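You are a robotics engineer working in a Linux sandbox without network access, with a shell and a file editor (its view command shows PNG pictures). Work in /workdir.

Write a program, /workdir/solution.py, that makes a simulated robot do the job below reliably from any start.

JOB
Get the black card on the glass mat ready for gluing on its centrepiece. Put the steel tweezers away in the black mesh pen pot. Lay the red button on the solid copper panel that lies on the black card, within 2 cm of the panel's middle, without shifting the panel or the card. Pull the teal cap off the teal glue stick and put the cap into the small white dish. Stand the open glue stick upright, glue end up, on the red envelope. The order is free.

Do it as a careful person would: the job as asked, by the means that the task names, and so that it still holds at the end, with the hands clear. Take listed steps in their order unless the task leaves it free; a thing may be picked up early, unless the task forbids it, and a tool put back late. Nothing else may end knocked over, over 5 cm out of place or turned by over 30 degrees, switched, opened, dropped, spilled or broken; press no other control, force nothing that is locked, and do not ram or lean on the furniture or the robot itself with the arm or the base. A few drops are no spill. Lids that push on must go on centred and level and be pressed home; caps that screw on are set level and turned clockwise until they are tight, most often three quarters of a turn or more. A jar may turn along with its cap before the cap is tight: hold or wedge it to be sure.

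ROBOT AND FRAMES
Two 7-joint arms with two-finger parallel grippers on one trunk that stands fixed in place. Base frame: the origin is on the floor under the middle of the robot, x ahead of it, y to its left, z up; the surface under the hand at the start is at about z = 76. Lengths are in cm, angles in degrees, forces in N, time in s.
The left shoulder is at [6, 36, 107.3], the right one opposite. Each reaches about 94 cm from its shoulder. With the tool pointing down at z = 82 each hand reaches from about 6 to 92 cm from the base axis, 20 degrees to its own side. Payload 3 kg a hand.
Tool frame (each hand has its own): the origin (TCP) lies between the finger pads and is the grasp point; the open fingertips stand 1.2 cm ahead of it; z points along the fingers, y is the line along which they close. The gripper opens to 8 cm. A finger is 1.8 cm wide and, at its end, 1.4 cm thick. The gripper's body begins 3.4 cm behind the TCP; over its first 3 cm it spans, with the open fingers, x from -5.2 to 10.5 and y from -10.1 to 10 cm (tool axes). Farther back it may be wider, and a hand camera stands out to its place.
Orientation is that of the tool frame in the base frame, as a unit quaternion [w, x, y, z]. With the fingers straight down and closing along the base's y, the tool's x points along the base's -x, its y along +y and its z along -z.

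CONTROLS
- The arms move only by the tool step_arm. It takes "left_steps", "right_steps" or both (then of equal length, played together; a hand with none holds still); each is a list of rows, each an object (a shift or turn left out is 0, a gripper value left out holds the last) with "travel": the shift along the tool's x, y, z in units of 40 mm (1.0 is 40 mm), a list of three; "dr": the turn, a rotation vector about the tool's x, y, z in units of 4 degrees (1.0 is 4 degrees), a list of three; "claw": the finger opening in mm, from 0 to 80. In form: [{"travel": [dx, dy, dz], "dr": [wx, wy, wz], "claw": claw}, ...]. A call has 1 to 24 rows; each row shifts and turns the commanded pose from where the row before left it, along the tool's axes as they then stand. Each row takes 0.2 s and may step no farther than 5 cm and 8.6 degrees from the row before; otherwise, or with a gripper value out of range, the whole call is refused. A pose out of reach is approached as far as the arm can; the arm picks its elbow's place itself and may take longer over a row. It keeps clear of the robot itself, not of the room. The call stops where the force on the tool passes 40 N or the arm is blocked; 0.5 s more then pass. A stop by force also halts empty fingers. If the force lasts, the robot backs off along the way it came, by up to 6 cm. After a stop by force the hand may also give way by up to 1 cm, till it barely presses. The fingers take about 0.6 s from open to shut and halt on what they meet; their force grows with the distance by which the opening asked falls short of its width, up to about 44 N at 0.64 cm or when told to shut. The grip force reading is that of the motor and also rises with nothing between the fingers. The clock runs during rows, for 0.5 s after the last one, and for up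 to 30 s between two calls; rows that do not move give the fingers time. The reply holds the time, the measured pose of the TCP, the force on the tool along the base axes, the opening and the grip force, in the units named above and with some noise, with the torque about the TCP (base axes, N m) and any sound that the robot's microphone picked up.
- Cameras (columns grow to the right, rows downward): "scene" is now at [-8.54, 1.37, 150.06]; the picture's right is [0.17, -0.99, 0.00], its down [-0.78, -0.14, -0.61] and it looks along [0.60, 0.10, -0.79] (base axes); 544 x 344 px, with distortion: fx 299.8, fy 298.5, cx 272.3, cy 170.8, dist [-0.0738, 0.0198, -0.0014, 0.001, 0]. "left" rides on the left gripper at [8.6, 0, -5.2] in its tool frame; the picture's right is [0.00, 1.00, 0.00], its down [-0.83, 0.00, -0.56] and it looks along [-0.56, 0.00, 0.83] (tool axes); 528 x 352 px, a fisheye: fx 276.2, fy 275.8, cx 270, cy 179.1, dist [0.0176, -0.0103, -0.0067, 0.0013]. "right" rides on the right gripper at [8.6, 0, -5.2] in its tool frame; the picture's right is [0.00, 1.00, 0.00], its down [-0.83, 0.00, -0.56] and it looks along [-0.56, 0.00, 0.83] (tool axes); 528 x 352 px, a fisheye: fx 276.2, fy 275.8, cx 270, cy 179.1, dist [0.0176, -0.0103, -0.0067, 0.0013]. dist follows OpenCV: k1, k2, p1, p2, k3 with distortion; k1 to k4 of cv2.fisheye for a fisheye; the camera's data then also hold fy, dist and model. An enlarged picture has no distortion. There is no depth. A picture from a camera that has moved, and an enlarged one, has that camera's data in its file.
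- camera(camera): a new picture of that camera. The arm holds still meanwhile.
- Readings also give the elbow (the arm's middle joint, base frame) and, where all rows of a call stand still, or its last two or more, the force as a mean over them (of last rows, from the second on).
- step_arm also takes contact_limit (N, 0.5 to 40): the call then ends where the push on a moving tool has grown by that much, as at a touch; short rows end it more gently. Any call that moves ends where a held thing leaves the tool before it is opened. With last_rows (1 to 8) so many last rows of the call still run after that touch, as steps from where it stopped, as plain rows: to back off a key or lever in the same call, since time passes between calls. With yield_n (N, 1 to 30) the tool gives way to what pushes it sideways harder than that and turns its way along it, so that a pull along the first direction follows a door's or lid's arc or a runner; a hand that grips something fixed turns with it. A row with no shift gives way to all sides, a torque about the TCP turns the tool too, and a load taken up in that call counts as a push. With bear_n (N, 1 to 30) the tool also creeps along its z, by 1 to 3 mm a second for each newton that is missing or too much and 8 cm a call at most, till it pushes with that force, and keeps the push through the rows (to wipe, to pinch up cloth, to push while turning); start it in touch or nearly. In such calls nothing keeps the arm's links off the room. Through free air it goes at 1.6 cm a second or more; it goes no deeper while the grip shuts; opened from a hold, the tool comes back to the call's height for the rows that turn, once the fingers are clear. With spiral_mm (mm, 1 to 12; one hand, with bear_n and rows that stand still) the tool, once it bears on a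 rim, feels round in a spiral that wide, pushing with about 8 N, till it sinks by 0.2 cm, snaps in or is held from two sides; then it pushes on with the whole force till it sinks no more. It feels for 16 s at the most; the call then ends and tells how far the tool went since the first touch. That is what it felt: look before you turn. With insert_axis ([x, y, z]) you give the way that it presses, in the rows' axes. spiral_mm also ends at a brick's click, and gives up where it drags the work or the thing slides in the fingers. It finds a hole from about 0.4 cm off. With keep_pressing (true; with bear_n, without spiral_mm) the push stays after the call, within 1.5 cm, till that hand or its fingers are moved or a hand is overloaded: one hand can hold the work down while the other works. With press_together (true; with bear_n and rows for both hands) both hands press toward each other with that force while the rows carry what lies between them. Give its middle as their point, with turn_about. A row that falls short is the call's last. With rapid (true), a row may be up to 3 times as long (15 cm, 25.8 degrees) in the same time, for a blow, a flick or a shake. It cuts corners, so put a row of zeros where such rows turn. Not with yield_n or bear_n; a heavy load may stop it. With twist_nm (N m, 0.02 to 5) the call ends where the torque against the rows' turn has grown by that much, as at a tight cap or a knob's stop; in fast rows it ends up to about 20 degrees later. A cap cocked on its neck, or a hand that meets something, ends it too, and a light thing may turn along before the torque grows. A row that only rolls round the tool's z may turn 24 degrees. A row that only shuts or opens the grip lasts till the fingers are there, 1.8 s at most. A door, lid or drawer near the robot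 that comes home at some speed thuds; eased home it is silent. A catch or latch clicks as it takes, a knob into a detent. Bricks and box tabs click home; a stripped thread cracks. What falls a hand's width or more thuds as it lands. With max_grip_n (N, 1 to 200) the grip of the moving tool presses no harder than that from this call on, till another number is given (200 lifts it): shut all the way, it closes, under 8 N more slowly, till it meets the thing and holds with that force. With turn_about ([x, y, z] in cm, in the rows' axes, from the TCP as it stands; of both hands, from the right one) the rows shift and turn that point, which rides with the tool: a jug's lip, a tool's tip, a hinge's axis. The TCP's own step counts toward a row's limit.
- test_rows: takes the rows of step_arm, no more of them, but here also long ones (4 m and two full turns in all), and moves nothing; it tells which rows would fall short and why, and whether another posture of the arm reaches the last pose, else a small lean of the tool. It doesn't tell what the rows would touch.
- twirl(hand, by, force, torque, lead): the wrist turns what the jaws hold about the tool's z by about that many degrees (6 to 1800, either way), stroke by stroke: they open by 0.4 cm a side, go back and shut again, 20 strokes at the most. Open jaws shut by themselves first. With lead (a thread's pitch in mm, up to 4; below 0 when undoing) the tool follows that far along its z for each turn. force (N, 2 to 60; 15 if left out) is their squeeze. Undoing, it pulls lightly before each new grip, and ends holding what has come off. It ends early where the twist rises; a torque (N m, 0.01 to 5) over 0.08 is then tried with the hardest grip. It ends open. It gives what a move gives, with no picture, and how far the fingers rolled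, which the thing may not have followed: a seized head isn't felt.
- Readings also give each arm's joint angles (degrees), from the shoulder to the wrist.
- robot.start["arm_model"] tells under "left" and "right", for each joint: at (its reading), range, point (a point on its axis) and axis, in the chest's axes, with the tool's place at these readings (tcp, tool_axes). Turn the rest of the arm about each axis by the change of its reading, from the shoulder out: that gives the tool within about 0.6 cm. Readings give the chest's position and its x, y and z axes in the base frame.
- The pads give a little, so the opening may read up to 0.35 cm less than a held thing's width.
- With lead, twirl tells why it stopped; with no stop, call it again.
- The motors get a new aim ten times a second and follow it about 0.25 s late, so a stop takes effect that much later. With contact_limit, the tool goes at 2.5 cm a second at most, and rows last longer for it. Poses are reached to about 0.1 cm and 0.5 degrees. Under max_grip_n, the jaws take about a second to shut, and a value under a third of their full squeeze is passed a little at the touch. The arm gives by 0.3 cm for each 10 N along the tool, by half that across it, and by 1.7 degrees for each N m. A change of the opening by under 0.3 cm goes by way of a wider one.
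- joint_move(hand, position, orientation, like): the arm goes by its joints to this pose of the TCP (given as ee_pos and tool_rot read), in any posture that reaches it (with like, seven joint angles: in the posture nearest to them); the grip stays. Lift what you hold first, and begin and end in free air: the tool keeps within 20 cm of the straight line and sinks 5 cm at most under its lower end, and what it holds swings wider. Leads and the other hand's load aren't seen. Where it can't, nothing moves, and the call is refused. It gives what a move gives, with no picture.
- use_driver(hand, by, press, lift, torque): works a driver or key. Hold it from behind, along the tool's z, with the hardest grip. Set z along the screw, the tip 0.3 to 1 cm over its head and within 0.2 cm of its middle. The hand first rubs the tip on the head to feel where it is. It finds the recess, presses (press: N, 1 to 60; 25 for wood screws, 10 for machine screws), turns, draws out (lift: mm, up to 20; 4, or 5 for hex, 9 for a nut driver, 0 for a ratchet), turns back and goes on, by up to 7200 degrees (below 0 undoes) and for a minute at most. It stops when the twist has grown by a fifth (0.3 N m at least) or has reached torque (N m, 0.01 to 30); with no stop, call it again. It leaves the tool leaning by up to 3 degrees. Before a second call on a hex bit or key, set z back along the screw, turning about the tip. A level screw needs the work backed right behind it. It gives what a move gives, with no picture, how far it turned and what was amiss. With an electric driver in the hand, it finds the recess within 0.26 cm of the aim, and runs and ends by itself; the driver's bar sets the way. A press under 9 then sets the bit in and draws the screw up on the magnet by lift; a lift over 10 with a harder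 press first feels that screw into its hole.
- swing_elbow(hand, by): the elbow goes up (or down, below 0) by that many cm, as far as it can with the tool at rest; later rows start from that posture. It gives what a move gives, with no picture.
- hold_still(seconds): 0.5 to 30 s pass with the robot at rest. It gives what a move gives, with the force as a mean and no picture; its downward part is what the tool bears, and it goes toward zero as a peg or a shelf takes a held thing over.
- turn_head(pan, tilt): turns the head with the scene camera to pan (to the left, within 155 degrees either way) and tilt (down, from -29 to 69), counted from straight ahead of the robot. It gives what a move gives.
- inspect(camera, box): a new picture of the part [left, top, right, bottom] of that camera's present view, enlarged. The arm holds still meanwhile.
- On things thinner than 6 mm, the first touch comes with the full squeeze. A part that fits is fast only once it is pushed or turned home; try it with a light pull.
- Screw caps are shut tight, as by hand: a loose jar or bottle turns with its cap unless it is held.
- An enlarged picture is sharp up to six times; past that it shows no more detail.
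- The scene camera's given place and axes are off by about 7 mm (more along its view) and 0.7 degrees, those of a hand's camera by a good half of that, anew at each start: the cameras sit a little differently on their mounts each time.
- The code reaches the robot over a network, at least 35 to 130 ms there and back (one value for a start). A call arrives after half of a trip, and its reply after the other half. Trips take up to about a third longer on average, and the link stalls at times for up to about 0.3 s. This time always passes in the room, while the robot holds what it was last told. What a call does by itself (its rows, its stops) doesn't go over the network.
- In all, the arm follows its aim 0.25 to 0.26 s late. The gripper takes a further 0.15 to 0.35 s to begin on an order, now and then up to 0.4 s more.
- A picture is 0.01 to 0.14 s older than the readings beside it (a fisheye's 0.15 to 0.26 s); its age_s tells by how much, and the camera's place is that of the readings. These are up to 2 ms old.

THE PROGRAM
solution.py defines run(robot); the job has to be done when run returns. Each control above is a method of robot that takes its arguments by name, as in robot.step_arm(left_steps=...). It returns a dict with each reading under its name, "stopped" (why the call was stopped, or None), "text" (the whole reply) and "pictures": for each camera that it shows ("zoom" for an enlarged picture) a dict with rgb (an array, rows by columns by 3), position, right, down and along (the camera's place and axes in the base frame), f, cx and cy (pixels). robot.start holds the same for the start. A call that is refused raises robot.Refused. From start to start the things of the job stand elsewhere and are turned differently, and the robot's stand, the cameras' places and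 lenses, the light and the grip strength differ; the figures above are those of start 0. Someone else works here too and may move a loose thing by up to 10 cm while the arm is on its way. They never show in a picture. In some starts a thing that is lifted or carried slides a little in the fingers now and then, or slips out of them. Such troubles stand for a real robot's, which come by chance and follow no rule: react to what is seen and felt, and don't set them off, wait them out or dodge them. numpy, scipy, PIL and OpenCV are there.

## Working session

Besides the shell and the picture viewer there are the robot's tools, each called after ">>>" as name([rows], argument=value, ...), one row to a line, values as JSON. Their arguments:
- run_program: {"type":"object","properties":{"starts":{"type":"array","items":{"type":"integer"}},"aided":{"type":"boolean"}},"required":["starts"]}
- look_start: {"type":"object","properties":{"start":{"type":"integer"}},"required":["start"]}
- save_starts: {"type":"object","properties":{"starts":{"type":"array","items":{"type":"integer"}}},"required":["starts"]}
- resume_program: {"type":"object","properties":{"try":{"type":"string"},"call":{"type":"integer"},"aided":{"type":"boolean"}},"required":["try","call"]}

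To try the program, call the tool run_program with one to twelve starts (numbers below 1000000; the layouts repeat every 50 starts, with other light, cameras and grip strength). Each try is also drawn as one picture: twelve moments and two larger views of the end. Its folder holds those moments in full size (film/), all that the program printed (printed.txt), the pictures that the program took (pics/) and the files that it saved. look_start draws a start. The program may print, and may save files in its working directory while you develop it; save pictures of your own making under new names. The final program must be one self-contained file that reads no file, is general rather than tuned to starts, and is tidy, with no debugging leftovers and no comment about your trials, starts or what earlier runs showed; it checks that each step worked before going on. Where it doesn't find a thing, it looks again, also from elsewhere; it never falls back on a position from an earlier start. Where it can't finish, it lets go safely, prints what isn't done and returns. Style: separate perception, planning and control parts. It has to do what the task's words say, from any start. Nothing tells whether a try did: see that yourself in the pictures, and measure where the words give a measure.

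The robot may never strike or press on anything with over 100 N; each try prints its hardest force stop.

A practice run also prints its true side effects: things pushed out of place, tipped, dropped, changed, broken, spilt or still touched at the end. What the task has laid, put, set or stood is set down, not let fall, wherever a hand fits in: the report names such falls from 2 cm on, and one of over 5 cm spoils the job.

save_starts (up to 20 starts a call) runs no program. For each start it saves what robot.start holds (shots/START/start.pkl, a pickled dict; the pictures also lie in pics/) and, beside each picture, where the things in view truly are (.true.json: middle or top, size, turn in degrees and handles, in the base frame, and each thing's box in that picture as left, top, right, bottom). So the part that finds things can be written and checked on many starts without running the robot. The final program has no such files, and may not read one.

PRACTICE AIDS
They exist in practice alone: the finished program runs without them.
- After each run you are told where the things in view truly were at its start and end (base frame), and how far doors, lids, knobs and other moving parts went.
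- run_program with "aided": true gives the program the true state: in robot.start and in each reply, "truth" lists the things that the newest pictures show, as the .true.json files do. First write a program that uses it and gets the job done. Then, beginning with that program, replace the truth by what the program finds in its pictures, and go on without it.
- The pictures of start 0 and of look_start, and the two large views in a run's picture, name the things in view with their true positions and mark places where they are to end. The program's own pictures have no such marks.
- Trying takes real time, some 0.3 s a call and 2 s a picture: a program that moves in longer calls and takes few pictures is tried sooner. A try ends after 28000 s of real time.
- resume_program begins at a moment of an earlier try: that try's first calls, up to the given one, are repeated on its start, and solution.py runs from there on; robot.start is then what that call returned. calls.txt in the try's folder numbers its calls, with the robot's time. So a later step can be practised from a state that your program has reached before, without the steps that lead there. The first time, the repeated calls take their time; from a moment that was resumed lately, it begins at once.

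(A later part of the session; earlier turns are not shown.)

>>> run_program(starts=[30,31,32,33,34,35,36,37,38,39])

```text
start 30: the program ran to its end; ended at 263 s after 147 calls; force stops 0; side effects: none; picture: runs/056_start30/film.png
truly, at the start (base frame, cm): steel craft tweezers middle [71.6, -7.1, 76.8], turned -122.0 degrees; pen pot middle [23.2, -8.0, 80.9], turned -34.0 degrees; button middle [39.4, 7.7, 76.2], turned 119.0 degrees; copper spacer panel middle [53.7, 14.5, 76.6], turned -93.0 degrees; glue stick middle [40.0, -13.0, 80.3], turned -90.0 degrees; small dish middle [60.6, -11.1, 77.7], turned -14.0 degrees; red envelope middle [27.4, 26.8, 76.0], turned -162.0 degrees; glue stick cap middle [40.0, -13.0, 84.1], turned -90.0 degrees; red gel pen cap middle [26.4, -9.6, 86.7], turned -34.0 degrees; yellow gel pen cap middle [25.8, -10.5, 86.8], turned -34.0 degrees; black card panel middle [53.7, 14.7, 76.5], turned -94.0 degrees; clear glue cap middle [67.7, 26.1, 78.1], turned -90.0 degrees; glass craft mat middle [64.1, 14.7, 76.2], turned -90.0 degrees; red gel pen middle [24.1, -8.0, 82.3], turned -34.0 degrees; yellow gel pen middle [23.5, -8.9, 82.3], turned -34.0 degrees; copper art deco frame middle [54.6, 4.6, 76.5], turned -95.0 degrees
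truly, at the end (base frame, cm): steel craft tweezers middle [23.6, -10.2, 82.1], turned 154.0 degrees; pen pot middle [23.2, -8.0, 80.9], turned -34.0 degrees; button middle [53.3, 14.7, 76.8], turned 74.0 degrees; copper spacer panel middle [53.7, 14.5, 76.6], turned -93.0 degrees; glue stick middle [27.3, 26.9, 80.4], turned 120.0 degrees; small dish middle [60.6, -11.1, 77.7], turned -14.0 degrees; red envelope middle [27.4, 26.8, 76.0], turned -162.0 degrees; craft glue bottle middle [37.7, -57.0, 77.5], turned -90.0 degrees; white insert paper middle [54.0, -60.5, 76.0]; cream card base middle [52.5, -40.5, 76.0], turned -88.0 degrees; sliding press bed middle [64.4, 65.0, 81.3], slid to 0.0 (shut 0.0, open 17.0); press crank middle [72.0, 61.8, 85.1], turned to 0.0 degrees (shut 0.0, open 360.0); lid middle [73.0, -57.0, 81.5], turned -90.0 degrees; ruler middle [46.5, 87.0, 76.1], turned -89.0 degrees; white background panel middle [56.5, -25.0, 76.0], turned -92.0 degrees; gold beads jar middle [73.0, -57.0, 78.9], turned -90.0 degrees
truly, parts that move: sliding press bed slides from 0 (shut) to 170 (open) mm: 0 at the start, 0 to 0 on the way, 0 at the end; press crank turns from 0 (shut) to 360 (open) degrees: 0 at the start, 0 to 0 on the way, 0 at the end; tweezer leg turns from 0 (shut) to 4 (open) degrees: -0 at the start, -0 to 0.2 on the way, -0 at the end
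holding the button
set the button down
holding the tweezers
set the tweezers down
holding the stick
pulled the cap off
set the stick down
set the cap down
done: the button on the middle of the copper panel
done: the tweezers in the pen pot
done: the open glue stick upright on the envelope
done: the cap in the dish

start 31: the program ran to its end; ended at 289 s after 150 calls; force stops 0; side effects: none; picture: runs/056_start31/film.png
truly, at the start (base frame, cm): steel craft tweezers middle [71.6, -12.2, 76.8], turned -122.0 degrees; pen pot middle [32.8, -3.7, 80.9], turned -109.0 degrees; button middle [30.3, 26.3, 76.2], turned 5.0 degrees; copper spacer panel middle [53.7, 9.5, 76.6], turned -93.0 degrees; glue stick middle [40.0, -18.0, 80.3], turned -90.0 degrees; small dish middle [55.6, -11.2, 77.7], turned -2.0 degrees; red envelope middle [33.5, 14.5, 76.0], turned -120.0 degrees; clear glue cap middle [67.7, 21.1, 78.1], turned -90.0 degrees; glue stick cap middle [40.0, -18.0, 84.1], turned -90.0 degrees; copper tree base middle [73.0, 16.0, 76.6], turned -63.0 degrees; wide copper tree tier middle [73.5, 17.2, 76.5], turned -30.0 degrees; glass craft mat middle [64.1, 9.7, 76.2], turned -90.0 degrees; copper offcut middle [71.3, 30.5, 76.6], turned 70.0 degrees; black card panel middle [53.7, 9.7, 76.5], turned -94.0 degrees; copper tree top middle [75.2, 14.4, 76.5], turned -63.0 degrees; copper offcut middle [73.9, 29.9, 76.7], turned -95.0 degrees
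truly, at the end (base frame, cm): steel craft tweezers middle [30.6, -5.2, 82.2], turned 91.0 degrees; pen pot middle [32.8, -3.7, 80.9], turned -109.0 degrees; button middle [53.4, 9.4, 76.8], turned -39.0 degrees; copper spacer panel middle [53.7, 9.5, 76.6], turned -93.0 degrees; glue stick middle [33.8, 14.8, 80.4], turned 150.0 degrees; small dish middle [55.6, -11.2, 77.7], turned -2.0 degrees; red envelope middle [33.5, 14.5, 76.0], turned -120.0 degrees; craft glue bottle middle [37.7, -62.0, 77.5], turned -90.0 degrees; cream card base middle [52.5, -45.5, 76.0], turned -88.0 degrees; white insert paper middle [54.0, -65.5, 76.0]; sliding press bed middle [64.4, 60.0, 81.3], slid to 0.0 (shut 0.0, open 17.0); ruler middle [46.5, 82.0, 76.1], turned -89.0 degrees; press crank middle [72.0, 56.8, 85.1], turned to 0.0 degrees (shut 0.0, open 360.0); white background panel middle [56.5, -30.0, 76.0], turned -92.0 degrees; red mounting card middle [60.0, 76.5, 76.0], turned -96.0 degrees; kraft gift tag middle [65.5, -38.5, 76.0], turned -94.0 degrees
truly, parts that move: sliding press bed slides from 0 (shut) to 170 (open) mm: 0 at the start, 0 to 0 on the way, 0 at the end; press crank turns from 0 (shut) to 360 (open) degrees: 0 at the start, 0 to 0 on the way, 0 at the end; tweezer leg turns from 0 (shut) to 4 (open) degrees: -0 at the start, -0 to 0.1 on the way, -0 at the end
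setback: the right hand did not get there (stopped in row 3 (right hand): the arm was blocked; the commanded pose is now the measured one)
holding the button
set the button down
holding the tweezers
set the tweezers down
holding the stick
pulled the cap off
set the stick down
set the cap down
done: the button on the middle of the copper panel
done: the tweezers in the pen pot
done: the open glue stick upright on the envelope
done: the cap in the dish

start 32: the program ran to its end; ended at 285 s after 151 calls; force stops 0; side effects: none; picture: runs/056_start32/film.png
truly, at the start (base frame, cm): steel craft tweezers middle [71.6, -2.1, 76.8], turned -122.0 degrees; pen pot middle [30.6, -18.1, 80.9], turned 156.0 degrees; button middle [36.0, 38.7, 76.2], turned -70.0 degrees; copper spacer panel middle [53.7, 19.5, 76.6], turned -93.0 degrees; glue stick middle [40.0, -8.0, 80.3], turned -90.0 degrees; small dish middle [57.6, -4.2, 77.7], turned -79.0 degrees; red envelope middle [36.6, 24.3, 76.0], turned -1.0 degrees; glue stick cap middle [40.0, -8.0, 84.1], turned -90.0 degrees; yellow gel pen cap middle [27.6, -16.2, 86.8], turned 156.0 degrees; red gel pen cap middle [27.1, -17.1, 86.7], turned 156.0 degrees; clear glue cap middle [67.7, 31.1, 78.1], turned -90.0 degrees; yellow gel pen middle [30.2, -17.3, 82.3], turned 156.0 degrees; white background panel middle [56.5, -20.0, 76.0], turned -92.0 degrees; red gel pen middle [29.7, -18.3, 82.3], turned 156.0 degrees; copper offcut middle [71.3, 40.5, 76.6], turned 70.0 degrees; black card panel middle [53.7, 19.7, 76.5], turned -94.0 degrees
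truly, at the end (base frame, cm): steel craft tweezers middle [30.1, -16.0, 81.9], turned 2.0 degrees; pen pot middle [30.6, -18.1, 80.9], turned 156.0 degrees; button middle [53.6, 19.6, 76.8], turned -114.0 degrees; copper spacer panel middle [53.7, 19.5, 76.6], turned -93.0 degrees; glue stick middle [36.9, 23.7, 80.4], turned 14.0 degrees; small dish middle [57.6, -4.2, 77.7], turned -79.0 degrees; red envelope middle [36.6, 24.3, 76.0], turned -1.0 degrees; craft glue bottle middle [37.7, -52.0, 77.5], turned -90.0 degrees; white insert paper middle [54.0, -55.5, 76.0]; cream card base middle [52.5, -35.5, 76.0], turned -88.0 degrees; sliding press bed middle [64.4, 70.0, 81.3], slid to 0.0 (shut 0.0, open 17.0); red gel pen cap middle [27.1, -17.5, 86.8], turned 151.0 degrees; red gel pen middle [29.7, -18.5, 82.3], turned 151.0 degrees; yellow gel pen cap middle [27.3, -16.5, 86.7], turned 154.0 degrees; press crank middle [72.0, 66.8, 85.1], turned to 0.0 degrees (shut 0.0, open 360.0); yellow gel pen middle [30.0, -17.5, 82.2], turned 154.0 degrees
truly, parts that move: sliding press bed slides from 0 (shut) to 170 (open) mm: 0 at the start, 0 to 0 on the way, 0 at the end; press crank turns from 0 (shut) to 360 (open) degrees: 0 at the start, 0 to 0 on the way, 0 at the end; tweezer leg turns from 0 (shut) to 4 (open) degrees: -0 at the start, -0 to 0.1 on the way, -0 at the end
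holding the button
set the button down
holding the tweezers
set the tweezers down
holding the stick
pulled the cap off
set the stick down
set the cap down
done: the button on the middle of the copper panel
done: the tweezers in the pen pot
done: the open glue stick upright on the envelope
done: the cap in the dish

start 33: the program ran to its end; ended at 286 s after 153 calls; force stops 0; side effects: none; picture: runs/056_start33/film.png
truly, at the start (base frame, cm): steel craft tweezers middle [71.6, -7.2, 76.8], turned -122.0 degrees; pen pot middle [32.8, 12.5, 80.9], turned 30.0 degrees; button middle [27.2, -6.3, 76.2], turned -37.0 degrees; copper spacer panel middle [53.7, 14.5, 76.6], turned -93.0 degrees; glue stick middle [40.0, -13.0, 80.3], turned -90.0 degrees; small dish middle [55.3, -9.5, 77.7], turned 122.0 degrees; red envelope middle [28.2, 27.6, 76.0], turned -84.0 degrees; glue stick cap middle [40.0, -13.0, 84.1], turned -90.0 degrees; short lamp head middle [65.8, -22.5, 133.6], turned to 0.0 degrees (shut -60.0, open 60.0); long lamp head middle [70.3, 45.1, 133.6], turned to 0.0 degrees (shut -60.0, open 60.0); yellow gel pen cap middle [36.2, 13.8, 86.8], turned 30.0 degrees; red gel pen cap middle [35.6, 14.8, 86.7], turned 30.0 degrees; white background panel middle [56.5, -25.0, 76.0], turned -92.0 degrees; clear glue cap middle [67.7, 26.1, 78.1], turned -90.0 degrees; copper art deco frame middle [54.6, 4.6, 76.5], turned -95.0 degrees; black card panel middle [53.7, 14.7, 76.5], turned -94.0 degrees
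truly, at the end (base frame, cm): steel craft tweezers middle [31.1, 12.4, 81.5], turned 94.0 degrees; pen pot middle [32.8, 12.5, 80.9], turned 30.0 degrees; button middle [53.8, 14.4, 76.8], turned -52.0 degrees; copper spacer panel middle [53.7, 14.5, 76.6], turned -93.0 degrees; glue stick middle [28.4, 28.0, 80.4], turned 135.0 degrees; small dish middle [55.3, -9.5, 77.7], turned 122.0 degrees; red envelope middle [28.2, 27.6, 76.0], turned -84.0 degrees; craft glue bottle middle [37.7, -57.0, 77.5], turned -90.0 degrees; white insert paper middle [54.0, -60.5, 76.0]; cream card base middle [52.5, -40.5, 76.0], turned -88.0 degrees; sliding press bed middle [64.4, 65.0, 81.3], slid to 0.0 (shut 0.0, open 17.0); press crank middle [72.0, 61.8, 85.1], turned to 0.0 degrees (shut 0.0, open 360.0); lid middle [73.0, -57.0, 81.5], turned -90.0 degrees; red gel pen cap middle [35.7, 14.7, 86.7], turned 34.0 degrees; ruler middle [46.5, 87.0, 76.1], turned -89.0 degrees; yellow gel pen cap middle [36.2, 13.8, 86.7], turned 31.0 degrees
truly, parts that move: short lamp head turns from -60 (shut) to 60 (open) degrees: 0 at the start, 0 to 0 on the way, 0 at the end; long lamp head turns from -60 (shut) to 60 (open) degrees: 0 at the start, 0 to 0 on the way, 0 at the end; sliding press bed slides from 0 (shut) to 170 (open) mm: 0 at the start, 0 to 0 on the way, 0 at the end; press crank turns from 0 (shut) to 360 (open) degrees: 0 at the start, 0 to 0 on the way, 0 at the end; tweezer leg turns from 0 (shut) to 4 (open) degrees: -0 at the start, -0 to 0.2 on the way, -0 at the end
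holding the button
set the button down
holding the tweezers
things have changed on the way to the pot; planning anew
set the tweezers down
holding the stick
pulled the cap off
set the stick down
set the cap down
done: the button on the middle of the copper panel
done: the tweezers in the pen pot
done: the open glue stick upright on the envelope
done: the cap in the dish

start 34: the program ran to its end; ended at 316 s after 164 calls; force stops 0; side effects: none; picture: runs/056_start34/film.png
truly, at the start (base frame, cm): steel craft tweezers middle [76.6, -7.2, 76.8], turned -122.0 degrees; pen pot middle [39.5, -22.2, 80.9], turned 46.0 degrees; button middle [24.8, -1.5, 76.2], turned 104.0 degrees; copper spacer panel middle [58.7, 14.5, 76.6], turned -93.0 degrees; glue stick middle [45.0, -13.0, 80.3], turned -90.0 degrees; small dish middle [65.2, -10.9, 77.7], turned 104.0 degrees; red envelope middle [37.1, 23.6, 76.0], turned -27.0 degrees; yellow gel pen cap middle [42.3, -20.0, 86.8], turned 46.0 degrees; red gel pen cap middle [41.6, -19.3, 86.7], turned 46.0 degrees; glue stick cap middle [45.0, -13.0, 84.1], turned -90.0 degrees; yellow gel pen middle [40.4, -22.1, 82.3], turned 46.0 degrees; red gel pen middle [39.6, -21.3, 82.3], turned 46.0 degrees; clear glue cap middle [72.7, 26.1, 78.1], turned -90.0 degrees; black card panel middle [58.7, 14.7, 76.5], turned -94.0 degrees; glass craft mat middle [69.1, 14.7, 76.2], turned -90.0 degrees; copper tree base middle [78.0, 21.0, 76.6], turned -63.0 degrees
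truly, at the end (base frame, cm): steel craft tweezers middle [38.1, -23.1, 81.5], turned 117.0 degrees; pen pot middle [39.5, -22.2, 80.9], turned 46.0 degrees; button middle [58.7, 14.6, 76.8], turned 41.0 degrees; copper spacer panel middle [58.7, 14.5, 76.6], turned -93.0 degrees; glue stick middle [37.2, 23.8, 80.4], turned 60.0 degrees; small dish middle [65.2, -10.9, 77.7], turned 104.0 degrees; red envelope middle [37.1, 23.6, 76.0], turned -27.0 degrees; craft glue bottle middle [42.7, -57.0, 77.5], turned -90.0 degrees; white insert paper middle [59.0, -60.5, 76.0]; cream card base middle [57.5, -40.5, 76.0], turned -88.0 degrees; tweezer leg middle [38.2, -23.0, 82.0], turned to -0.0 degrees (shut 0.0, open 4.0); yellow gel pen middle [40.4, -22.1, 82.3], turned 46.0 degrees; yellow gel pen cap middle [42.4, -20.0, 86.7], turned 46.0 degrees; red gel pen middle [39.7, -21.4, 82.2], turned 48.0 degrees; red gel pen cap middle [41.7, -19.3, 86.7], turned 48.0 degrees; sliding press bed middle [69.4, 65.0, 81.3], slid to 0.0 (shut 0.0, open 17.0)
truly, parts that move: sliding press bed slides from 0 (shut) to 170 (open) mm: 0 at the start, 0 to 0 on the way, 0 at the end; tweezer leg turns from 0 (shut) to 4 (open) degrees: -0 at the start, -0 to 0.1 on the way, -0 at the end; press crank turns from 0 (shut) to 360 (open) degrees: 0 at the start, 0 to 0 on the way, 0 at the end
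things have changed on the way to the button; planning anew
holding the button
set the button down
holding the tweezers
set the tweezers down
holding the stick
pulled the cap off
set the stick down
things have changed on the way to the dish; planning anew
things have changed on the way to the dish; planning anew
set the cap down
done: the button on the middle of the copper panel
done: the tweezers in the pen pot
done: the open glue stick upright on the envelope
done: the cap in the dish

start 35: the program ran to its end; ended at 271 s after 144 calls; force stops 0; side effects: none; picture: runs/056_start35/film.png
truly, at the start (base frame, cm): steel craft tweezers middle [71.6, -7.2, 76.8], turned -122.0 degrees; pen pot middle [40.4, -22.4, 80.9], turned -92.0 degrees; button middle [28.6, -6.4, 76.2], turned 152.0 degrees; copper spacer panel middle [53.7, 14.5, 76.6], turned -93.0 degrees; glue stick middle [40.0, -13.0, 80.3], turned -90.0 degrees; small dish middle [60.8, -9.4, 77.7], turned 93.0 degrees; red envelope middle [27.2, 26.4, 76.0], turned 40.0 degrees; red gel pen cap middle [40.8, -26.0, 86.7], turned -92.0 degrees; yellow gel pen cap middle [39.8, -26.0, 86.8], turned -92.0 degrees; glue stick cap middle [40.0, -13.0, 84.1], turned -90.0 degrees; red gel pen middle [40.9, -23.1, 82.3], turned -92.0 degrees; yellow gel pen middle [39.8, -23.1, 82.3], turned -92.0 degrees; white background panel middle [56.5, -25.0, 76.0], turned -92.0 degrees; black card panel middle [53.7, 14.7, 76.5], turned -94.0 degrees; cream greeting label middle [65.5, -23.5, 76.0], turned -87.0 degrees; copper art deco frame middle [54.6, 4.6, 76.5], turned -95.0 degrees
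truly, at the end (base frame, cm): steel craft tweezers middle [38.5, -24.2, 82.1], turned 108.0 degrees; pen pot middle [40.4, -22.4, 80.9], turned -92.0 degrees; button middle [53.6, 14.3, 76.8], turned 137.0 degrees; copper spacer panel middle [53.7, 14.5, 76.6], turned -93.0 degrees; glue stick middle [27.2, 26.5, 80.4], turned 63.0 degrees; small dish middle [60.8, -9.4, 77.7], turned 93.0 degrees; red envelope middle [27.2, 26.4, 76.0], turned 40.0 degrees; craft glue bottle middle [37.7, -57.0, 77.5], turned -90.0 degrees; white insert paper middle [54.0, -60.5, 76.0]; yellow gel pen cap middle [39.9, -26.0, 86.7], turned -86.0 degrees; red gel pen cap middle [40.9, -26.0, 86.7], turned -94.0 degrees; cream card base middle [52.5, -40.5, 76.0], turned -88.0 degrees; tweezer leg middle [38.7, -24.0, 82.6], turned to -0.0 degrees (shut 0.0, open 4.0); sliding press bed middle [64.4, 65.0, 81.3], slid to 0.0 (shut 0.0, open 17.0); yellow gel pen middle [39.9, -23.1, 82.2], turned -86.0 degrees; red gel pen middle [40.9, -23.1, 82.2], turned -94.0 degrees
truly, parts that move: sliding press bed slides from 0 (shut) to 170 (open) mm: 0 at the start, 0 to 0 on the way, 0 at the end; press crank turns from 0 (shut) to 360 (open) degrees: 0 at the start, 0 to 0 on the way, 0 at the end; tweezer leg turns from 0 (shut) to 4 (open) degrees: -0 at the start, -0 to 0.1 on the way, -0 at the end
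holding the button
set the button down
holding the tweezers
set the tweezers down
holding the stick
pulled the cap off
set the stick down
set the cap down
done: the button on the middle of the copper panel
done: the tweezers in the pen pot
done: the open glue stick upright on the envelope
done: the cap in the dish

start 36: the program ran to its end; ended at 407 s after 203 calls; force stops 2, the hardest at 40 N; side effects: none; picture: runs/056_start36/film.png
truly, at the start (base frame, cm): steel craft tweezers middle [76.6, -7.2, 76.8], turned -122.0 degrees; pen pot middle [42.4, 1.3, 80.9], turned 10.0 degrees; button middle [25.2, 5.9, 76.2], turned -132.0 degrees; copper spacer panel middle [58.7, 14.5, 76.6], turned -93.0 degrees; glue stick middle [45.0, -13.0, 80.3], turned -90.0 degrees; small dish middle [58.9, -7.7, 77.7], turned -179.0 degrees; red envelope middle [30.6, 26.0, 76.0], turned -96.0 degrees; glue stick cap middle [45.0, -13.0, 84.1], turned -90.0 degrees; yellow gel pen cap middle [46.0, 1.4, 86.8], turned 10.0 degrees; red gel pen cap middle [45.8, 2.4, 86.7], turned 10.0 degrees; yellow gel pen middle [43.2, 0.9, 82.3], turned 10.0 degrees; red gel pen middle [43.0, 2.0, 82.3], turned 10.0 degrees; white background panel middle [61.5, -25.0, 76.0], turned -92.0 degrees; cream card base middle [57.5, -40.5, 76.0], turned -88.0 degrees; cream greeting label middle [70.5, -23.5, 76.0], turned -87.0 degrees; copper art deco frame middle [59.6, 4.6, 76.5], turned -95.0 degrees
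truly, at the end (base frame, cm): steel craft tweezers middle [41.0, 0.4, 81.4], turned -53.0 degrees; pen pot middle [42.4, 1.3, 80.9], turned 10.0 degrees; button middle [58.8, 14.4, 76.8], turned -98.0 degrees; copper spacer panel middle [58.7, 14.5, 76.6], turned -93.0 degrees; glue stick middle [30.7, 26.3, 80.4], turned 152.0 degrees; small dish middle [58.9, -7.7, 77.7], turned -179.0 degrees; red envelope middle [30.6, 26.0, 76.0], turned -96.0 degrees; craft glue bottle middle [42.7, -57.0, 77.5], turned -90.0 degrees; white insert paper middle [59.0, -60.5, 76.0]; cream card base middle [57.5, -40.5, 76.0], turned -88.0 degrees; sliding press bed middle [69.4, 65.0, 81.3], slid to 0.0 (shut 0.0, open 17.0); ruler middle [51.5, 87.0, 76.1], turned -89.0 degrees; press crank middle [77.0, 61.8, 85.1], turned to 0.0 degrees (shut 0.0, open 360.0)
truly, parts that move: sliding press bed slides from 0 (shut) to 170 (open) mm: 0 at the start, 0 to 0 on the way, 0 at the end; press crank turns from 0 (shut) to 360 (open) degrees: 0 at the start, 0 to 0 on the way, 0 at the end; tweezer leg turns from 0 (shut) to 4 (open) degrees: -0 at the start, -0 to 0.1 on the way, -0 at the end
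setback: missed the button
setback: missed the button
holding the tweezers
set the tweezers down
holding the stick
pulled the cap off
set the stick down
set the cap down
holding the button
set the button down
done: the button on the middle of the copper panel
done: the tweezers in the pen pot
done: the open glue stick upright on the envelope
done: the cap in the dish

start 37: the program ran to its end; ended at 270 s after 143 calls; force stops 0; side effects: none; picture: runs/056_start37/film.png
truly, at the start (base frame, cm): steel craft tweezers middle [71.6, -17.1, 76.8], turned -122.0 degrees; pen pot middle [21.6, -25.4, 80.9], turned -14.0 degrees; button middle [36.7, 15.1, 76.2], turned -157.0 degrees; copper spacer panel middle [53.7, 4.5, 76.6], turned -93.0 degrees; glue stick middle [40.0, -23.0, 80.3], turned -90.0 degrees; small dish middle [51.1, -19.5, 77.7], turned 35.0 degrees; red envelope middle [28.7, 27.0, 76.0], turned 120.0 degrees; glue stick cap middle [40.0, -23.0, 84.1], turned -90.0 degrees; red gel pen cap middle [25.2, -25.7, 86.7], turned -14.0 degrees; yellow gel pen cap middle [24.9, -26.8, 86.8], turned -14.0 degrees; red gel pen middle [22.4, -25.0, 82.3], turned -14.0 degrees; yellow gel pen middle [22.2, -26.1, 82.3], turned -14.0 degrees; clear glue cap middle [67.7, 16.1, 78.1], turned -90.0 degrees; white background panel middle [56.5, -35.0, 76.0], turned -92.0 degrees; black card panel middle [53.7, 4.7, 76.5], turned -94.0 degrees; glass craft mat middle [64.1, 4.7, 76.2], turned -90.0 degrees
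truly, at the end (base frame, cm): steel craft tweezers middle [20.4, -24.4, 81.5], turned 45.0 degrees; pen pot middle [21.6, -25.4, 80.9], turned -14.0 degrees; button middle [53.5, 4.5, 76.8], turned 173.0 degrees; copper spacer panel middle [53.7, 4.5, 76.6], turned -93.0 degrees; glue stick middle [29.3, 27.5, 80.4], turned 158.0 degrees; small dish middle [51.1, -19.5, 77.7], turned 35.0 degrees; red envelope middle [28.7, 27.0, 76.0], turned 120.0 degrees; craft glue bottle middle [37.7, -67.0, 77.5], turned -90.0 degrees; cream card base middle [52.5, -50.5, 76.0], turned -88.0 degrees; yellow gel pen cap middle [24.9, -26.8, 86.7], turned -14.0 degrees; red gel pen cap middle [25.2, -25.8, 86.7], turned -8.0 degrees; sliding press bed middle [64.4, 55.0, 81.3], slid to 0.0 (shut 0.0, open 17.0); white insert paper middle [54.0, -70.5, 76.0]; ruler middle [46.5, 77.0, 76.1], turned -89.0 degrees; yellow gel pen middle [22.2, -26.1, 82.2], turned -14.0 degrees; white background panel middle [56.5, -35.0, 76.0], turned -92.0 degrees
truly, parts that move: sliding press bed slides from 0 (shut) to 170 (open) mm: 0 at the start, 0 to 0 on the way, 0 at the end; tweezer leg turns from 0 (shut) to 4 (open) degrees: -0 at the start, -0 to 0.1 on the way, -0 at the end; press crank turns from 0 (shut) to 360 (open) degrees: 0 at the start, 0 to 0 on the way, 0 at the end
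holding the button
set the button down
holding the tweezers
set the tweezers down
holding the stick
pulled the cap off
set the stick down
set the cap down
done: the button on the middle of the copper panel
done: the tweezers in the pen pot
done: the open glue stick upright on the envelope
done: the cap in the dish

start 38: the program ran to its end; ended at 274 s after 144 calls; force stops 0; side effects: none; picture: runs/056_start38/film.png
truly, at the start (base frame, cm): steel craft tweezers middle [71.6, -12.1, 76.8], turned -122.0 degrees; pen pot middle [22.8, -14.2, 80.9], turned 108.0 degrees; button middle [34.5, 2.8, 76.2], turned -134.0 degrees; copper spacer panel middle [53.7, 9.5, 76.6], turned -93.0 degrees; glue stick middle [40.0, -18.0, 80.3], turned -90.0 degrees; small dish middle [57.8, -14.4, 77.7], turned 10.0 degrees; red envelope middle [27.3, 30.3, 76.0], turned 122.0 degrees; glue stick cap middle [40.0, -18.0, 84.1], turned -90.0 degrees; black card panel middle [53.7, 9.7, 76.5], turned -94.0 degrees; clear glue cap middle [67.7, 21.1, 78.1], turned -90.0 degrees; glass craft mat middle [64.1, 9.7, 76.2], turned -90.0 degrees; yellow gel pen cap middle [22.2, -10.6, 86.8], turned 107.0 degrees; red gel pen cap middle [21.2, -11.0, 86.7], turned 108.0 degrees; copper art deco frame middle [54.6, -0.4, 76.5], turned -95.0 degrees; copper tree base middle [73.0, 16.0, 76.6], turned -63.0 degrees; copper tree top middle [75.2, 14.4, 76.5], turned -63.0 degrees
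truly, at the end (base frame, cm): steel craft tweezers middle [23.3, -15.7, 81.5], turned 23.0 degrees; pen pot middle [22.8, -14.2, 80.9], turned 107.0 degrees; button middle [53.6, 9.5, 76.8], turned -179.0 degrees; copper spacer panel middle [53.7, 9.5, 76.6], turned -93.0 degrees; glue stick middle [27.4, 30.4, 80.4], turned 120.0 degrees; small dish middle [57.8, -14.4, 77.7], turned 10.0 degrees; red envelope middle [27.3, 30.3, 76.0], turned 122.0 degrees; craft glue bottle middle [37.7, -62.0, 77.5], turned -90.0 degrees; cream card base middle [52.5, -45.5, 76.0], turned -88.0 degrees; white insert paper middle [54.0, -65.5, 76.0]; sliding press bed middle [64.4, 60.0, 81.3], slid to 0.0 (shut 0.0, open 17.0); ruler middle [46.5, 82.0, 76.1], turned -89.0 degrees; press crank middle [72.0, 56.8, 85.1], turned to 0.0 degrees (shut 0.0, open 360.0); white background panel middle [56.5, -30.0, 76.0], turned -92.0 degrees; red mounting card middle [60.0, 76.5, 76.0], turned -96.0 degrees; kraft gift tag middle [65.5, -38.5, 76.0], turned -94.0 degrees
truly, parts that move: sliding press bed slides from 0 (shut) to 170 (open) mm: 0 at the start, 0 to 0 on the way, 0 at the end; press crank turns from 0 (shut) to 360 (open) degrees: 0 at the start, 0 to 0 on the way, 0 at the end; tweezer leg turns from 0 (shut) to 4 (open) degrees: -0 at the start, -0 to 0.2 on the way, -0 at the end
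holding the button
set the button down
holding the tweezers
set the tweezers down
holding the stick
pulled the cap off
set the stick down
set the cap down
done: the button on the middle of the copper panel
done: the tweezers in the pen pot
done: the open glue stick upright on the envelope
done: the cap in the dish

start 39: the program ran to its end; ended at 278 s after 149 calls; force stops 0; side effects: none; picture: runs/056_start39/film.png
truly, at the start (base frame, cm): steel craft tweezers middle [71.6, -7.1, 76.8], turned -122.0 degrees; pen pot middle [32.4, -10.0, 80.9], turned -84.0 degrees; button middle [34.9, 26.6, 76.2], turned -128.0 degrees; copper spacer panel middle [53.7, 14.5, 76.6], turned -93.0 degrees; glue stick middle [40.0, -13.0, 80.3], turned -90.0 degrees; small dish middle [56.5, -8.4, 77.7], turned 96.0 degrees; red envelope middle [27.4, 16.7, 76.0], turned -18.0 degrees; red gel pen cap middle [33.3, -13.5, 86.7], turned -84.0 degrees; yellow gel pen cap middle [32.2, -13.6, 86.8], turned -84.0 degrees; glue stick cap middle [40.0, -13.0, 84.1], turned -90.0 degrees; red gel pen middle [33.0, -10.7, 82.3], turned -84.0 degrees; yellow gel pen middle [31.9, -10.8, 82.3], turned -84.0 degrees; black card panel middle [53.7, 14.7, 76.5], turned -94.0 degrees; clear glue cap middle [67.7, 26.1, 78.1], turned -90.0 degrees; glass craft mat middle [64.1, 14.7, 76.2], turned -90.0 degrees; white background panel middle [56.5, -25.0, 76.0], turned -92.0 degrees
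truly, at the end (base frame, cm): steel craft tweezers middle [30.9, -11.9, 82.1], turned 116.0 degrees; pen pot middle [32.4, -10.0, 80.9], turned -84.0 degrees; button middle [53.6, 14.5, 76.8], turned -158.0 degrees; copper spacer panel middle [53.7, 14.5, 76.6], turned -93.0 degrees; glue stick middle [27.5, 17.0, 80.4], turned 151.0 degrees; small dish middle [56.5, -8.4, 77.7], turned 96.0 degrees; red envelope middle [27.4, 16.7, 76.0], turned -18.0 degrees; craft glue bottle middle [37.7, -57.0, 77.5], turned -90.0 degrees; white insert paper middle [54.0, -60.5, 76.0]; cream card base middle [52.5, -40.5, 76.0], turned -88.0 degrees; sliding press bed middle [64.4, 65.0, 81.3], slid to 0.0 (shut 0.0, open 17.0); press crank middle [72.0, 61.8, 85.1], turned to 0.0 degrees (shut 0.0, open 360.0); lid middle [73.0, -57.0, 81.5], turned -90.0 degrees; ruler middle [46.5, 87.0, 76.1], turned -89.0 degrees; yellow gel pen cap middle [32.4, -13.6, 86.7], turned -85.0 degrees; red gel pen cap middle [33.4, -13.5, 86.7], turned -86.0 degrees
truly, parts that move: sliding press bed slides from 0 (shut) to 170 (open) mm: 0 at the start, 0 to 0 on the way, 0 at the end; press crank turns from 0 (shut) to 360 (open) degrees: 0 at the start, 0 to 0 on the way, 0 at the end; tweezer leg turns from 0 (shut) to 4 (open) degrees: -0 at the start, -0 to 0.2 on the way, -0 at the end
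holding the button
set the button down
holding the tweezers
set the tweezers down
holding the stick
pulled the cap off
set the stick down
set the cap down
done: the button on the middle of the copper panel
done: the tweezers in the pen pot
done: the open glue stick upright on the envelope
done: the cap in the dish
```

View /workdir/runs/056_start36/film.png

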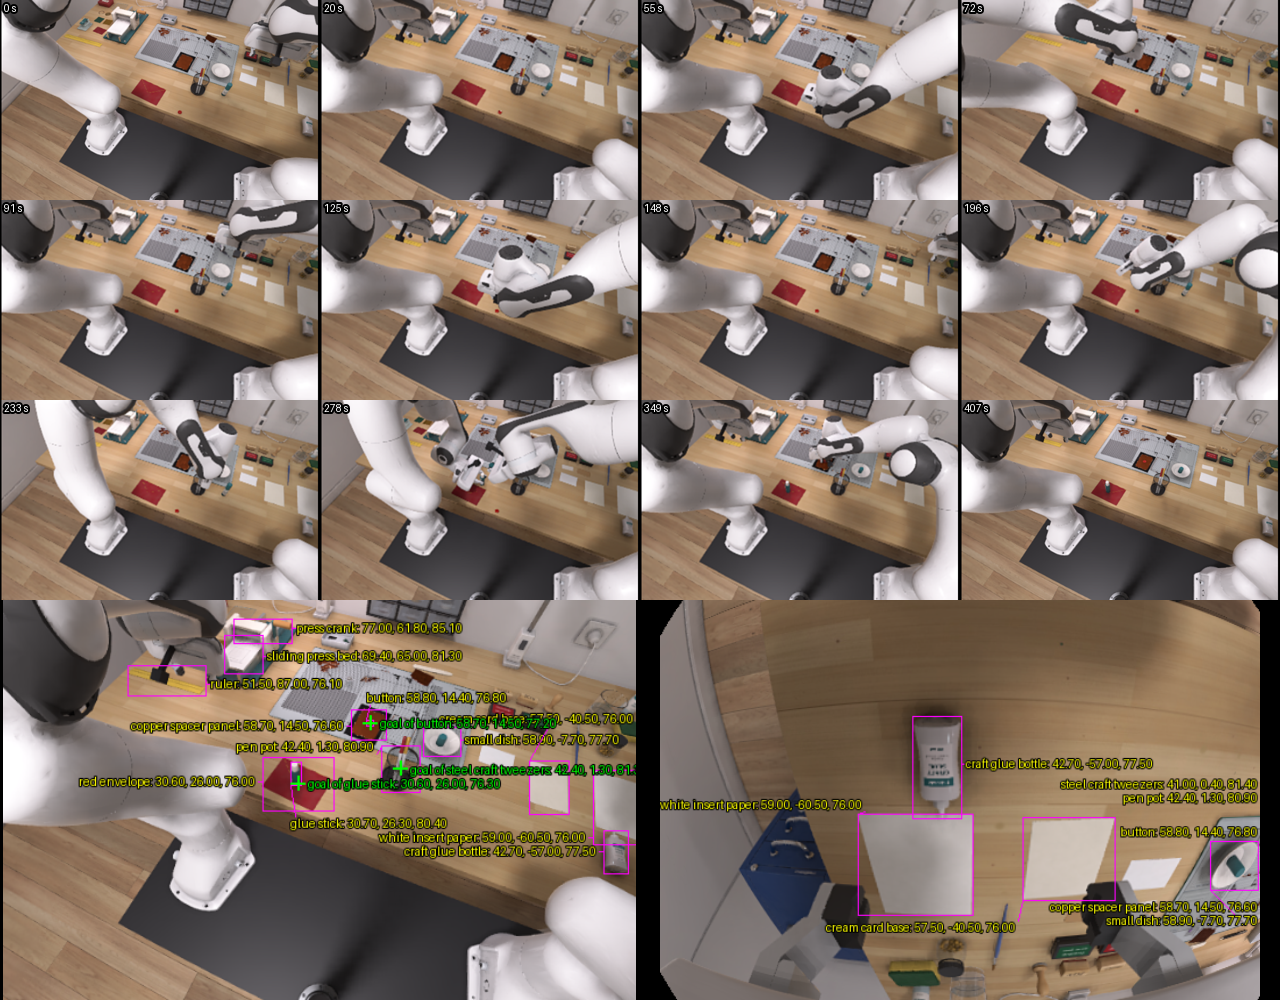

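```bash
cd /workdir; ls runs/056_start36 runs/056_start36/film; cut -c1-260 runs/056_start36/calls.txt | head -70; echo; cut -c1-260 runs/056_start31/calls.txt | head -30
```

```text
runs/056_start36:
calls.txt
film
film.png
pics
printed.txt
solution.py

runs/056_start36/film:
00_0s.png
01_20s.png
02_55s.png
03_72s.png
04_91s.png
05_125s.png
06_148s.png
07_196s.png
08_233s.png
09_278s.png
10_349s.png
11_407s.png
1 2.0 s step_arm
2 3.3 s step_arm
3 5.2 s joint_move
4 7.0 s joint_move
5 7.4 s camera
6 9.0 s joint_move
7 9.4 s camera
8 13.1 s joint_move
9 15.9 s joint_move
10 16.3 s camera
11 20.2 s joint_move
12 22.1 s joint_move
13 24.2 s joint_move
14 24.5 s camera
15 26.4 s joint_move
16 26.8 s camera
17 28.4 s joint_move
18 28.7 s camera
19 31.7 s joint_move
20 34.7 s joint_move
21 35.0 s camera
22 48.0 s step_arm
23 49.8 s joint_move
24 50.2 s camera
25 55.2 s step_arm
26 55.6 s camera
27 57.5 s step_arm
28 59.9 s step_arm
29 61.2 s step_arm
30 63.5 s step_arm
31 64.5 s joint_move
32 66.3 s joint_move
33 68.0 s joint_move
34 70.0 s joint_move
35 70.3 s camera
36 71.9 s joint_move
37 72.3 s camera
38 75.2 s joint_move
39 78.0 s joint_move
40 78.4 s camera
41 82.3 s joint_move
42 83.5 s step_arm
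43 85.2 s joint_move
44 87.9 s joint_move
45 88.2 s camera
46 90.9 s joint_move
47 91.2 s camera
48 92.7 s joint_move
49 93.1 s camera
50 96.0 s joint_move
51 98.9 s joint_move
52 99.2 s camera
53 109.7 s step_arm
54 111.4 s joint_move
55 111.8 s camera
56 116.8 s step_arm
57 117.2 s camera
58 119.1 s step_arm
59 121.4 s step_arm
60 122.3 s step_arm
61 124.7 s step_arm
62 125.6 s joint_move
63 127.5 s joint_move
64 129.4 s joint_move
65 132.0 s joint_move
66 132.3 s camera
67 133.9 s joint_move
68 134.3 s camera
69 137.2 s joint_move
70 140.0 s joint_move

1 1.8 s step_arm
2 3.0 s step_arm
3 3.9 s step_arm
4 5.7 s step_arm
5 7.6 s joint_move
6 9.0 s joint_move
7 9.4 s camera
8 11.1 s joint_move
9 11.6 s camera
10 14.5 s joint_move
11 17.5 s joint_move
12 18.0 s camera
13 22.0 s joint_move
14 23.9 s joint_move
15 26.6 s joint_move
16 27.1 s camera
17 29.8 s joint_move
18 30.3 s camera
19 31.9 s joint_move
20 32.3 s camera
21 35.3 s joint_move
22 38.3 s joint_move
23 38.8 s camera
24 50.4 s step_arm
25 52.3 s joint_move
26 52.7 s camera
27 58.0 s step_arm
28 58.4 s camera
29 60.4 s step_arm
30 62.7 s step_arm
```

```bash
cd /workdir && cat runs/056_start36/printed.txt; ls runs/056_start36/pics | head -80; grep -n "def " src/e_job.py src/d_control.py
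```

```text
setback: missed the button
setback: missed the button
holding the tweezers
set the tweezers down
holding the stick
pulled the cap off
set the stick down
set the cap down
holding the button
set the button down
done: the button on the middle of the copper panel
done: the tweezers in the pen pot
done: the open glue stick upright on the envelope
done: the cap in the dish
000_left.json
000_left.png
000_right.json
000_right.png
000_scene.json
000_scene.png
006_left.json
006_left.png
008_left.json
008_left.png
012_left.json
012_left.png
017_right.json
017_right.png
020_right.json
020_right.png
022_right.json
022_right.png
026_right.json
026_right.png
030_right.json
030_right.png
033_right.json
033_right.png
044_left.json
044_left.png
047_left.json
047_left.png
051_left.json
051_left.png
057_right.json
057_right.png
060_right.json
060_right.png
062_right.json
062_right.png
066_right.json
066_right.png
070_right.json
070_right.png
073_right.json
073_right.png
084_left.json
084_left.png
086_left.json
086_left.png
090_left.json
090_left.png
096_right.json
096_right.png
098_right.json
098_right.png
100_right.json
100_right.png
104_right.json
104_right.png
109_right.json
109_right.png
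112_right.json
112_right.png
123_right.json
123_right.png
124_left.json
124_left.png
135_left.json
135_left.png
138_left.json
138_left.png
144_left.json
144_left.png
149_right.json
149_right.png
152_right.json
152_right.png
161_right.json
161_right.png
162_left.json
162_left.png
171_left.json
171_left.png
src/e_job.py:14:def has_moved(before, now, tolerance):
src/e_job.py:20:def is_done(name, things):
src/e_job.py:32:    def __init__(self, robot):
src/e_job.py:46:    def other(self, arm):
src/e_job.py:49:    def room(self, arm, gap=None, skip=None, into=None, mate=None, close_by=False):
src/e_job.py:56:    def room_alone(self, arm, **options):
src/e_job.py:59:    def travel(self, arm, posture):
src/e_job.py:70:    def swing(self, arm, posture):
src/e_job.py:76:    def park(self, arm):
src/e_job.py:81:    def can_follow(self, room, posture, poses, tolerance=0.0):
src/e_job.py:85:    def go_to(self, arm, poses, postures, room):
src/e_job.py:102:    def vary(self, arm, posture):
src/e_job.py:107:    def choose(self, arms, reaches, **room_options):
src/e_job.py:122:    def retreat(self, arm, start, length=7.0):
src/e_job.py:125:    def back_off(self, arm, opening):
src/e_job.py:132:    def tour(self, arms, kind):
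src/e_job.py:147:    def survey(self):
src/e_job.py:173:    def look_again(self, arm, name):
src/e_job.py:179:    def home_in(self, name, arms, make_reaches, prepare=None, **room_options):
src/e_job.py:219:    def trouble_ahead(self, arm, thing):
src/e_job.py:229:    def kind_of_grip(self, name):
src/e_job.py:239:    def barely_holds(self, arm):
src/e_job.py:243:    def pick(self, name):
src/e_job.py:263:    def set_down(self, arm, pose):
src/e_job.py:279:    def put_in_place(self, arm):
src/e_job.py:285:    def put_aside(self, arm):
src/e_job.py:295:    def meet(self, holder):
src/e_job.py:327:    def hand_over_tweezers(self, holder):
src/e_job.py:332:    def pull_cap(self, holder):
src/e_job.py:355:    def carry_on(self, arm):
src/e_job.py:369:    def wants_work(self, name):
src/e_job.py:375:    def note_slip(self, thing):
src/e_job.py:384:    def let_go(self, arm):
src/e_job.py:390:    def finish(self):
src/e_job.py:402:    def work(self):
src/e_job.py:437:def run(robot):
src/d_control.py:5:def read_pose(readings, side):
src/d_control.py:17:    def __init__(self, robot, side, readings):
src/d_control.py:26:    def pose(self):
src/d_control.py:30:    def posture(self):
src/d_control.py:34:    def gap(self):
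src/d_control.py:38:    def gripping(self):
src/d_control.py:41:    def _note(self, reply):
src/d_control.py:49:    def _step(self, rows, **options):
src/d_control.py:52:    def check_load(self):
src/d_control.py:57:    def _run(self, goals, step, **options):
src/d_control.py:73:    def move(self, *goals, step=2.5):
src/d_control.py:80:    def creep(self, goal, limit=4.0, step=0.5):
src/d_control.py:84:    def feel_down(self, depth):
src/d_control.py:88:    def swing(self, posture):
src/d_control.py:105:    def open(self, gap):
src/d_control.py:110:    def grip(self, thing, least, most):
src/d_control.py:120:    def held(self):
```

```bash
cd /workdir && cat src/d_control.py
```

```text
# ======================================================================================
# Control
# ======================================================================================

def read_pose(readings, side):
    w, x, y, z = readings[side + '_tool_rot']
    pose = shift(readings[side + '_ee_pos'])
    pose[:3, :3] = Rotation.from_quat([x, y, z, w]).as_matrix()
    return pose


class Arm:
    """One arm with its gripper. Both arms share one dict of the latest readings."""

    MAX_ROWS, ROW_LENGTH, ROW_ANGLE = 24, 4.0, 4.0

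    def __init__(self, robot, side, readings):
        self.robot, self.side, self.readings = robot, side, readings
        self.model = ArmModel(robot.start['arm_model'][side], np.array(readings['chest position']))
        self.aim = self.pose  # the commanded pose, from which rows count
        self.load = None      # the held thing, with its pose in the tool frame
        self.width = 0.0      # the opening when it was gripped
        self.heard = ''       # the sounds during this arm's moves

    @property
    def pose(self):
        return read_pose(self.readings, self.side)

    @property
    def posture(self):
        return np.array(self.readings[self.side + '_joint angles'], float)

    @property
    def gap(self):
        return self.readings[self.side + '_finger_gap']

    @property
    def gripping(self):
        return self.gap > 0.4 * self.width

    def _note(self, reply):
        self.readings.update(reply)
        self.heard += str(reply.get('heard', ''))
        if reply['stopped'] or apart(self.pose, self.aim)[0] > 0.8:
            self.aim = self.pose
        self.check_load()
        return reply['stopped']

    def _step(self, rows, **options):
        return self._note(self.robot.step_arm(**{self.side + '_steps': rows}, **options))

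    def check_load(self):
        if self.load is not None and not self.gripping:
            lost, self.load = self.held(), None
            raise Slip(lost)

    def _run(self, goals, step, **options):
        """Goes straight through the goals; returns why it stopped early, or None."""
        poses = [self.aim] + list(goals)
        path = path_through(poses, piece_counts(poses, step, min(7.0, 3.0 * step)))
        for first in range(0, len(path) - 1, self.MAX_ROWS):
            part = path[first:first + self.MAX_ROWS + 1]
            moves = inverse(part[:-1]) @ part[1:]
            turns = Rotation.from_matrix(moves[:, :3, :3]).as_rotvec(degrees=True)
            rows = [{'travel': (move[:3, 3] / self.ROW_LENGTH).tolist(), 'dr': (swing / self.ROW_ANGLE).tolist()}
                    for move, swing in zip(moves, turns)]
            self.aim = part[-1]
            stopped = self._step(rows, **options)
            if stopped:
                return stopped
        return None

    def move(self, *goals, step=2.5):
        """Through free air."""
        stopped = self._run(goals, step)
        distance, angle = apart(self.pose, goals[-1])
        if stopped or distance > 1.0 or angle > 5.0:
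            raise Setback(f'the {self.side} hand did not get there ({stopped})')

    def creep(self, goal, limit=4.0, step=0.5):
        """Slowly; returns whether a touch ended the move."""
        return bool(self._run([goal], step, contact_limit=limit))

    def feel_down(self, depth):
        """Sinks by up to depth; returns whether it met something."""
        return self.creep(shift(-depth * Z) @ self.aim, limit=2.0, step=0.1)

    def swing(self, posture):
        """By the joints, in pieces short enough to keep to the planned way. Returns whether the robot agreed."""
        start = self.posture
        pieces = int(np.ceil((np.abs(posture - start) / [60, 45, 60, 45, 75, 60, 170]).max()))
        for target in np.linspace(start, posture, max(pieces, 1) + 1)[1:]:
            pose = self.model.poses(target[None])[0]
            x, y, z, w = Rotation.from_matrix(pose[:3, :3]).as_quat().tolist()
            try:
                reply = self.robot.joint_move(hand=self.side, position=pose[:3, 3].tolist(),
                                              orientation=[w, x, y, z], like=target.tolist())
            except self.robot.Refused:
                return False
            self.aim = pose
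            if self._note(reply):
                raise Setback(f'the {self.side} arm was stopped ({reply["stopped"]})')
        return True

    def open(self, gap):
        self.load = None
        if abs(self.gap - gap) > 0.25:
            self._step([{'claw': 10.0 * gap}])

    def grip(self, thing, least, most):
        """Shuts on a thing whose width should lie in this range; returns whether it does."""
        self._step([{'claw': 0.0}])
        if not least < self.gap < most:
            return False
        self.width = self.gap
        self.load = replace(thing, pose=inverse(self.pose) @ thing.pose)
        self.load.pose[1, 3] -= carry(self.load.pose, thing.balls()[:, :3])[:, 1].mean()  # the fingers centre it
        return True

    def held(self):
        """The held thing, in the base frame."""
        return replace(self.load, pose=self.pose @ self.load.pose)
```

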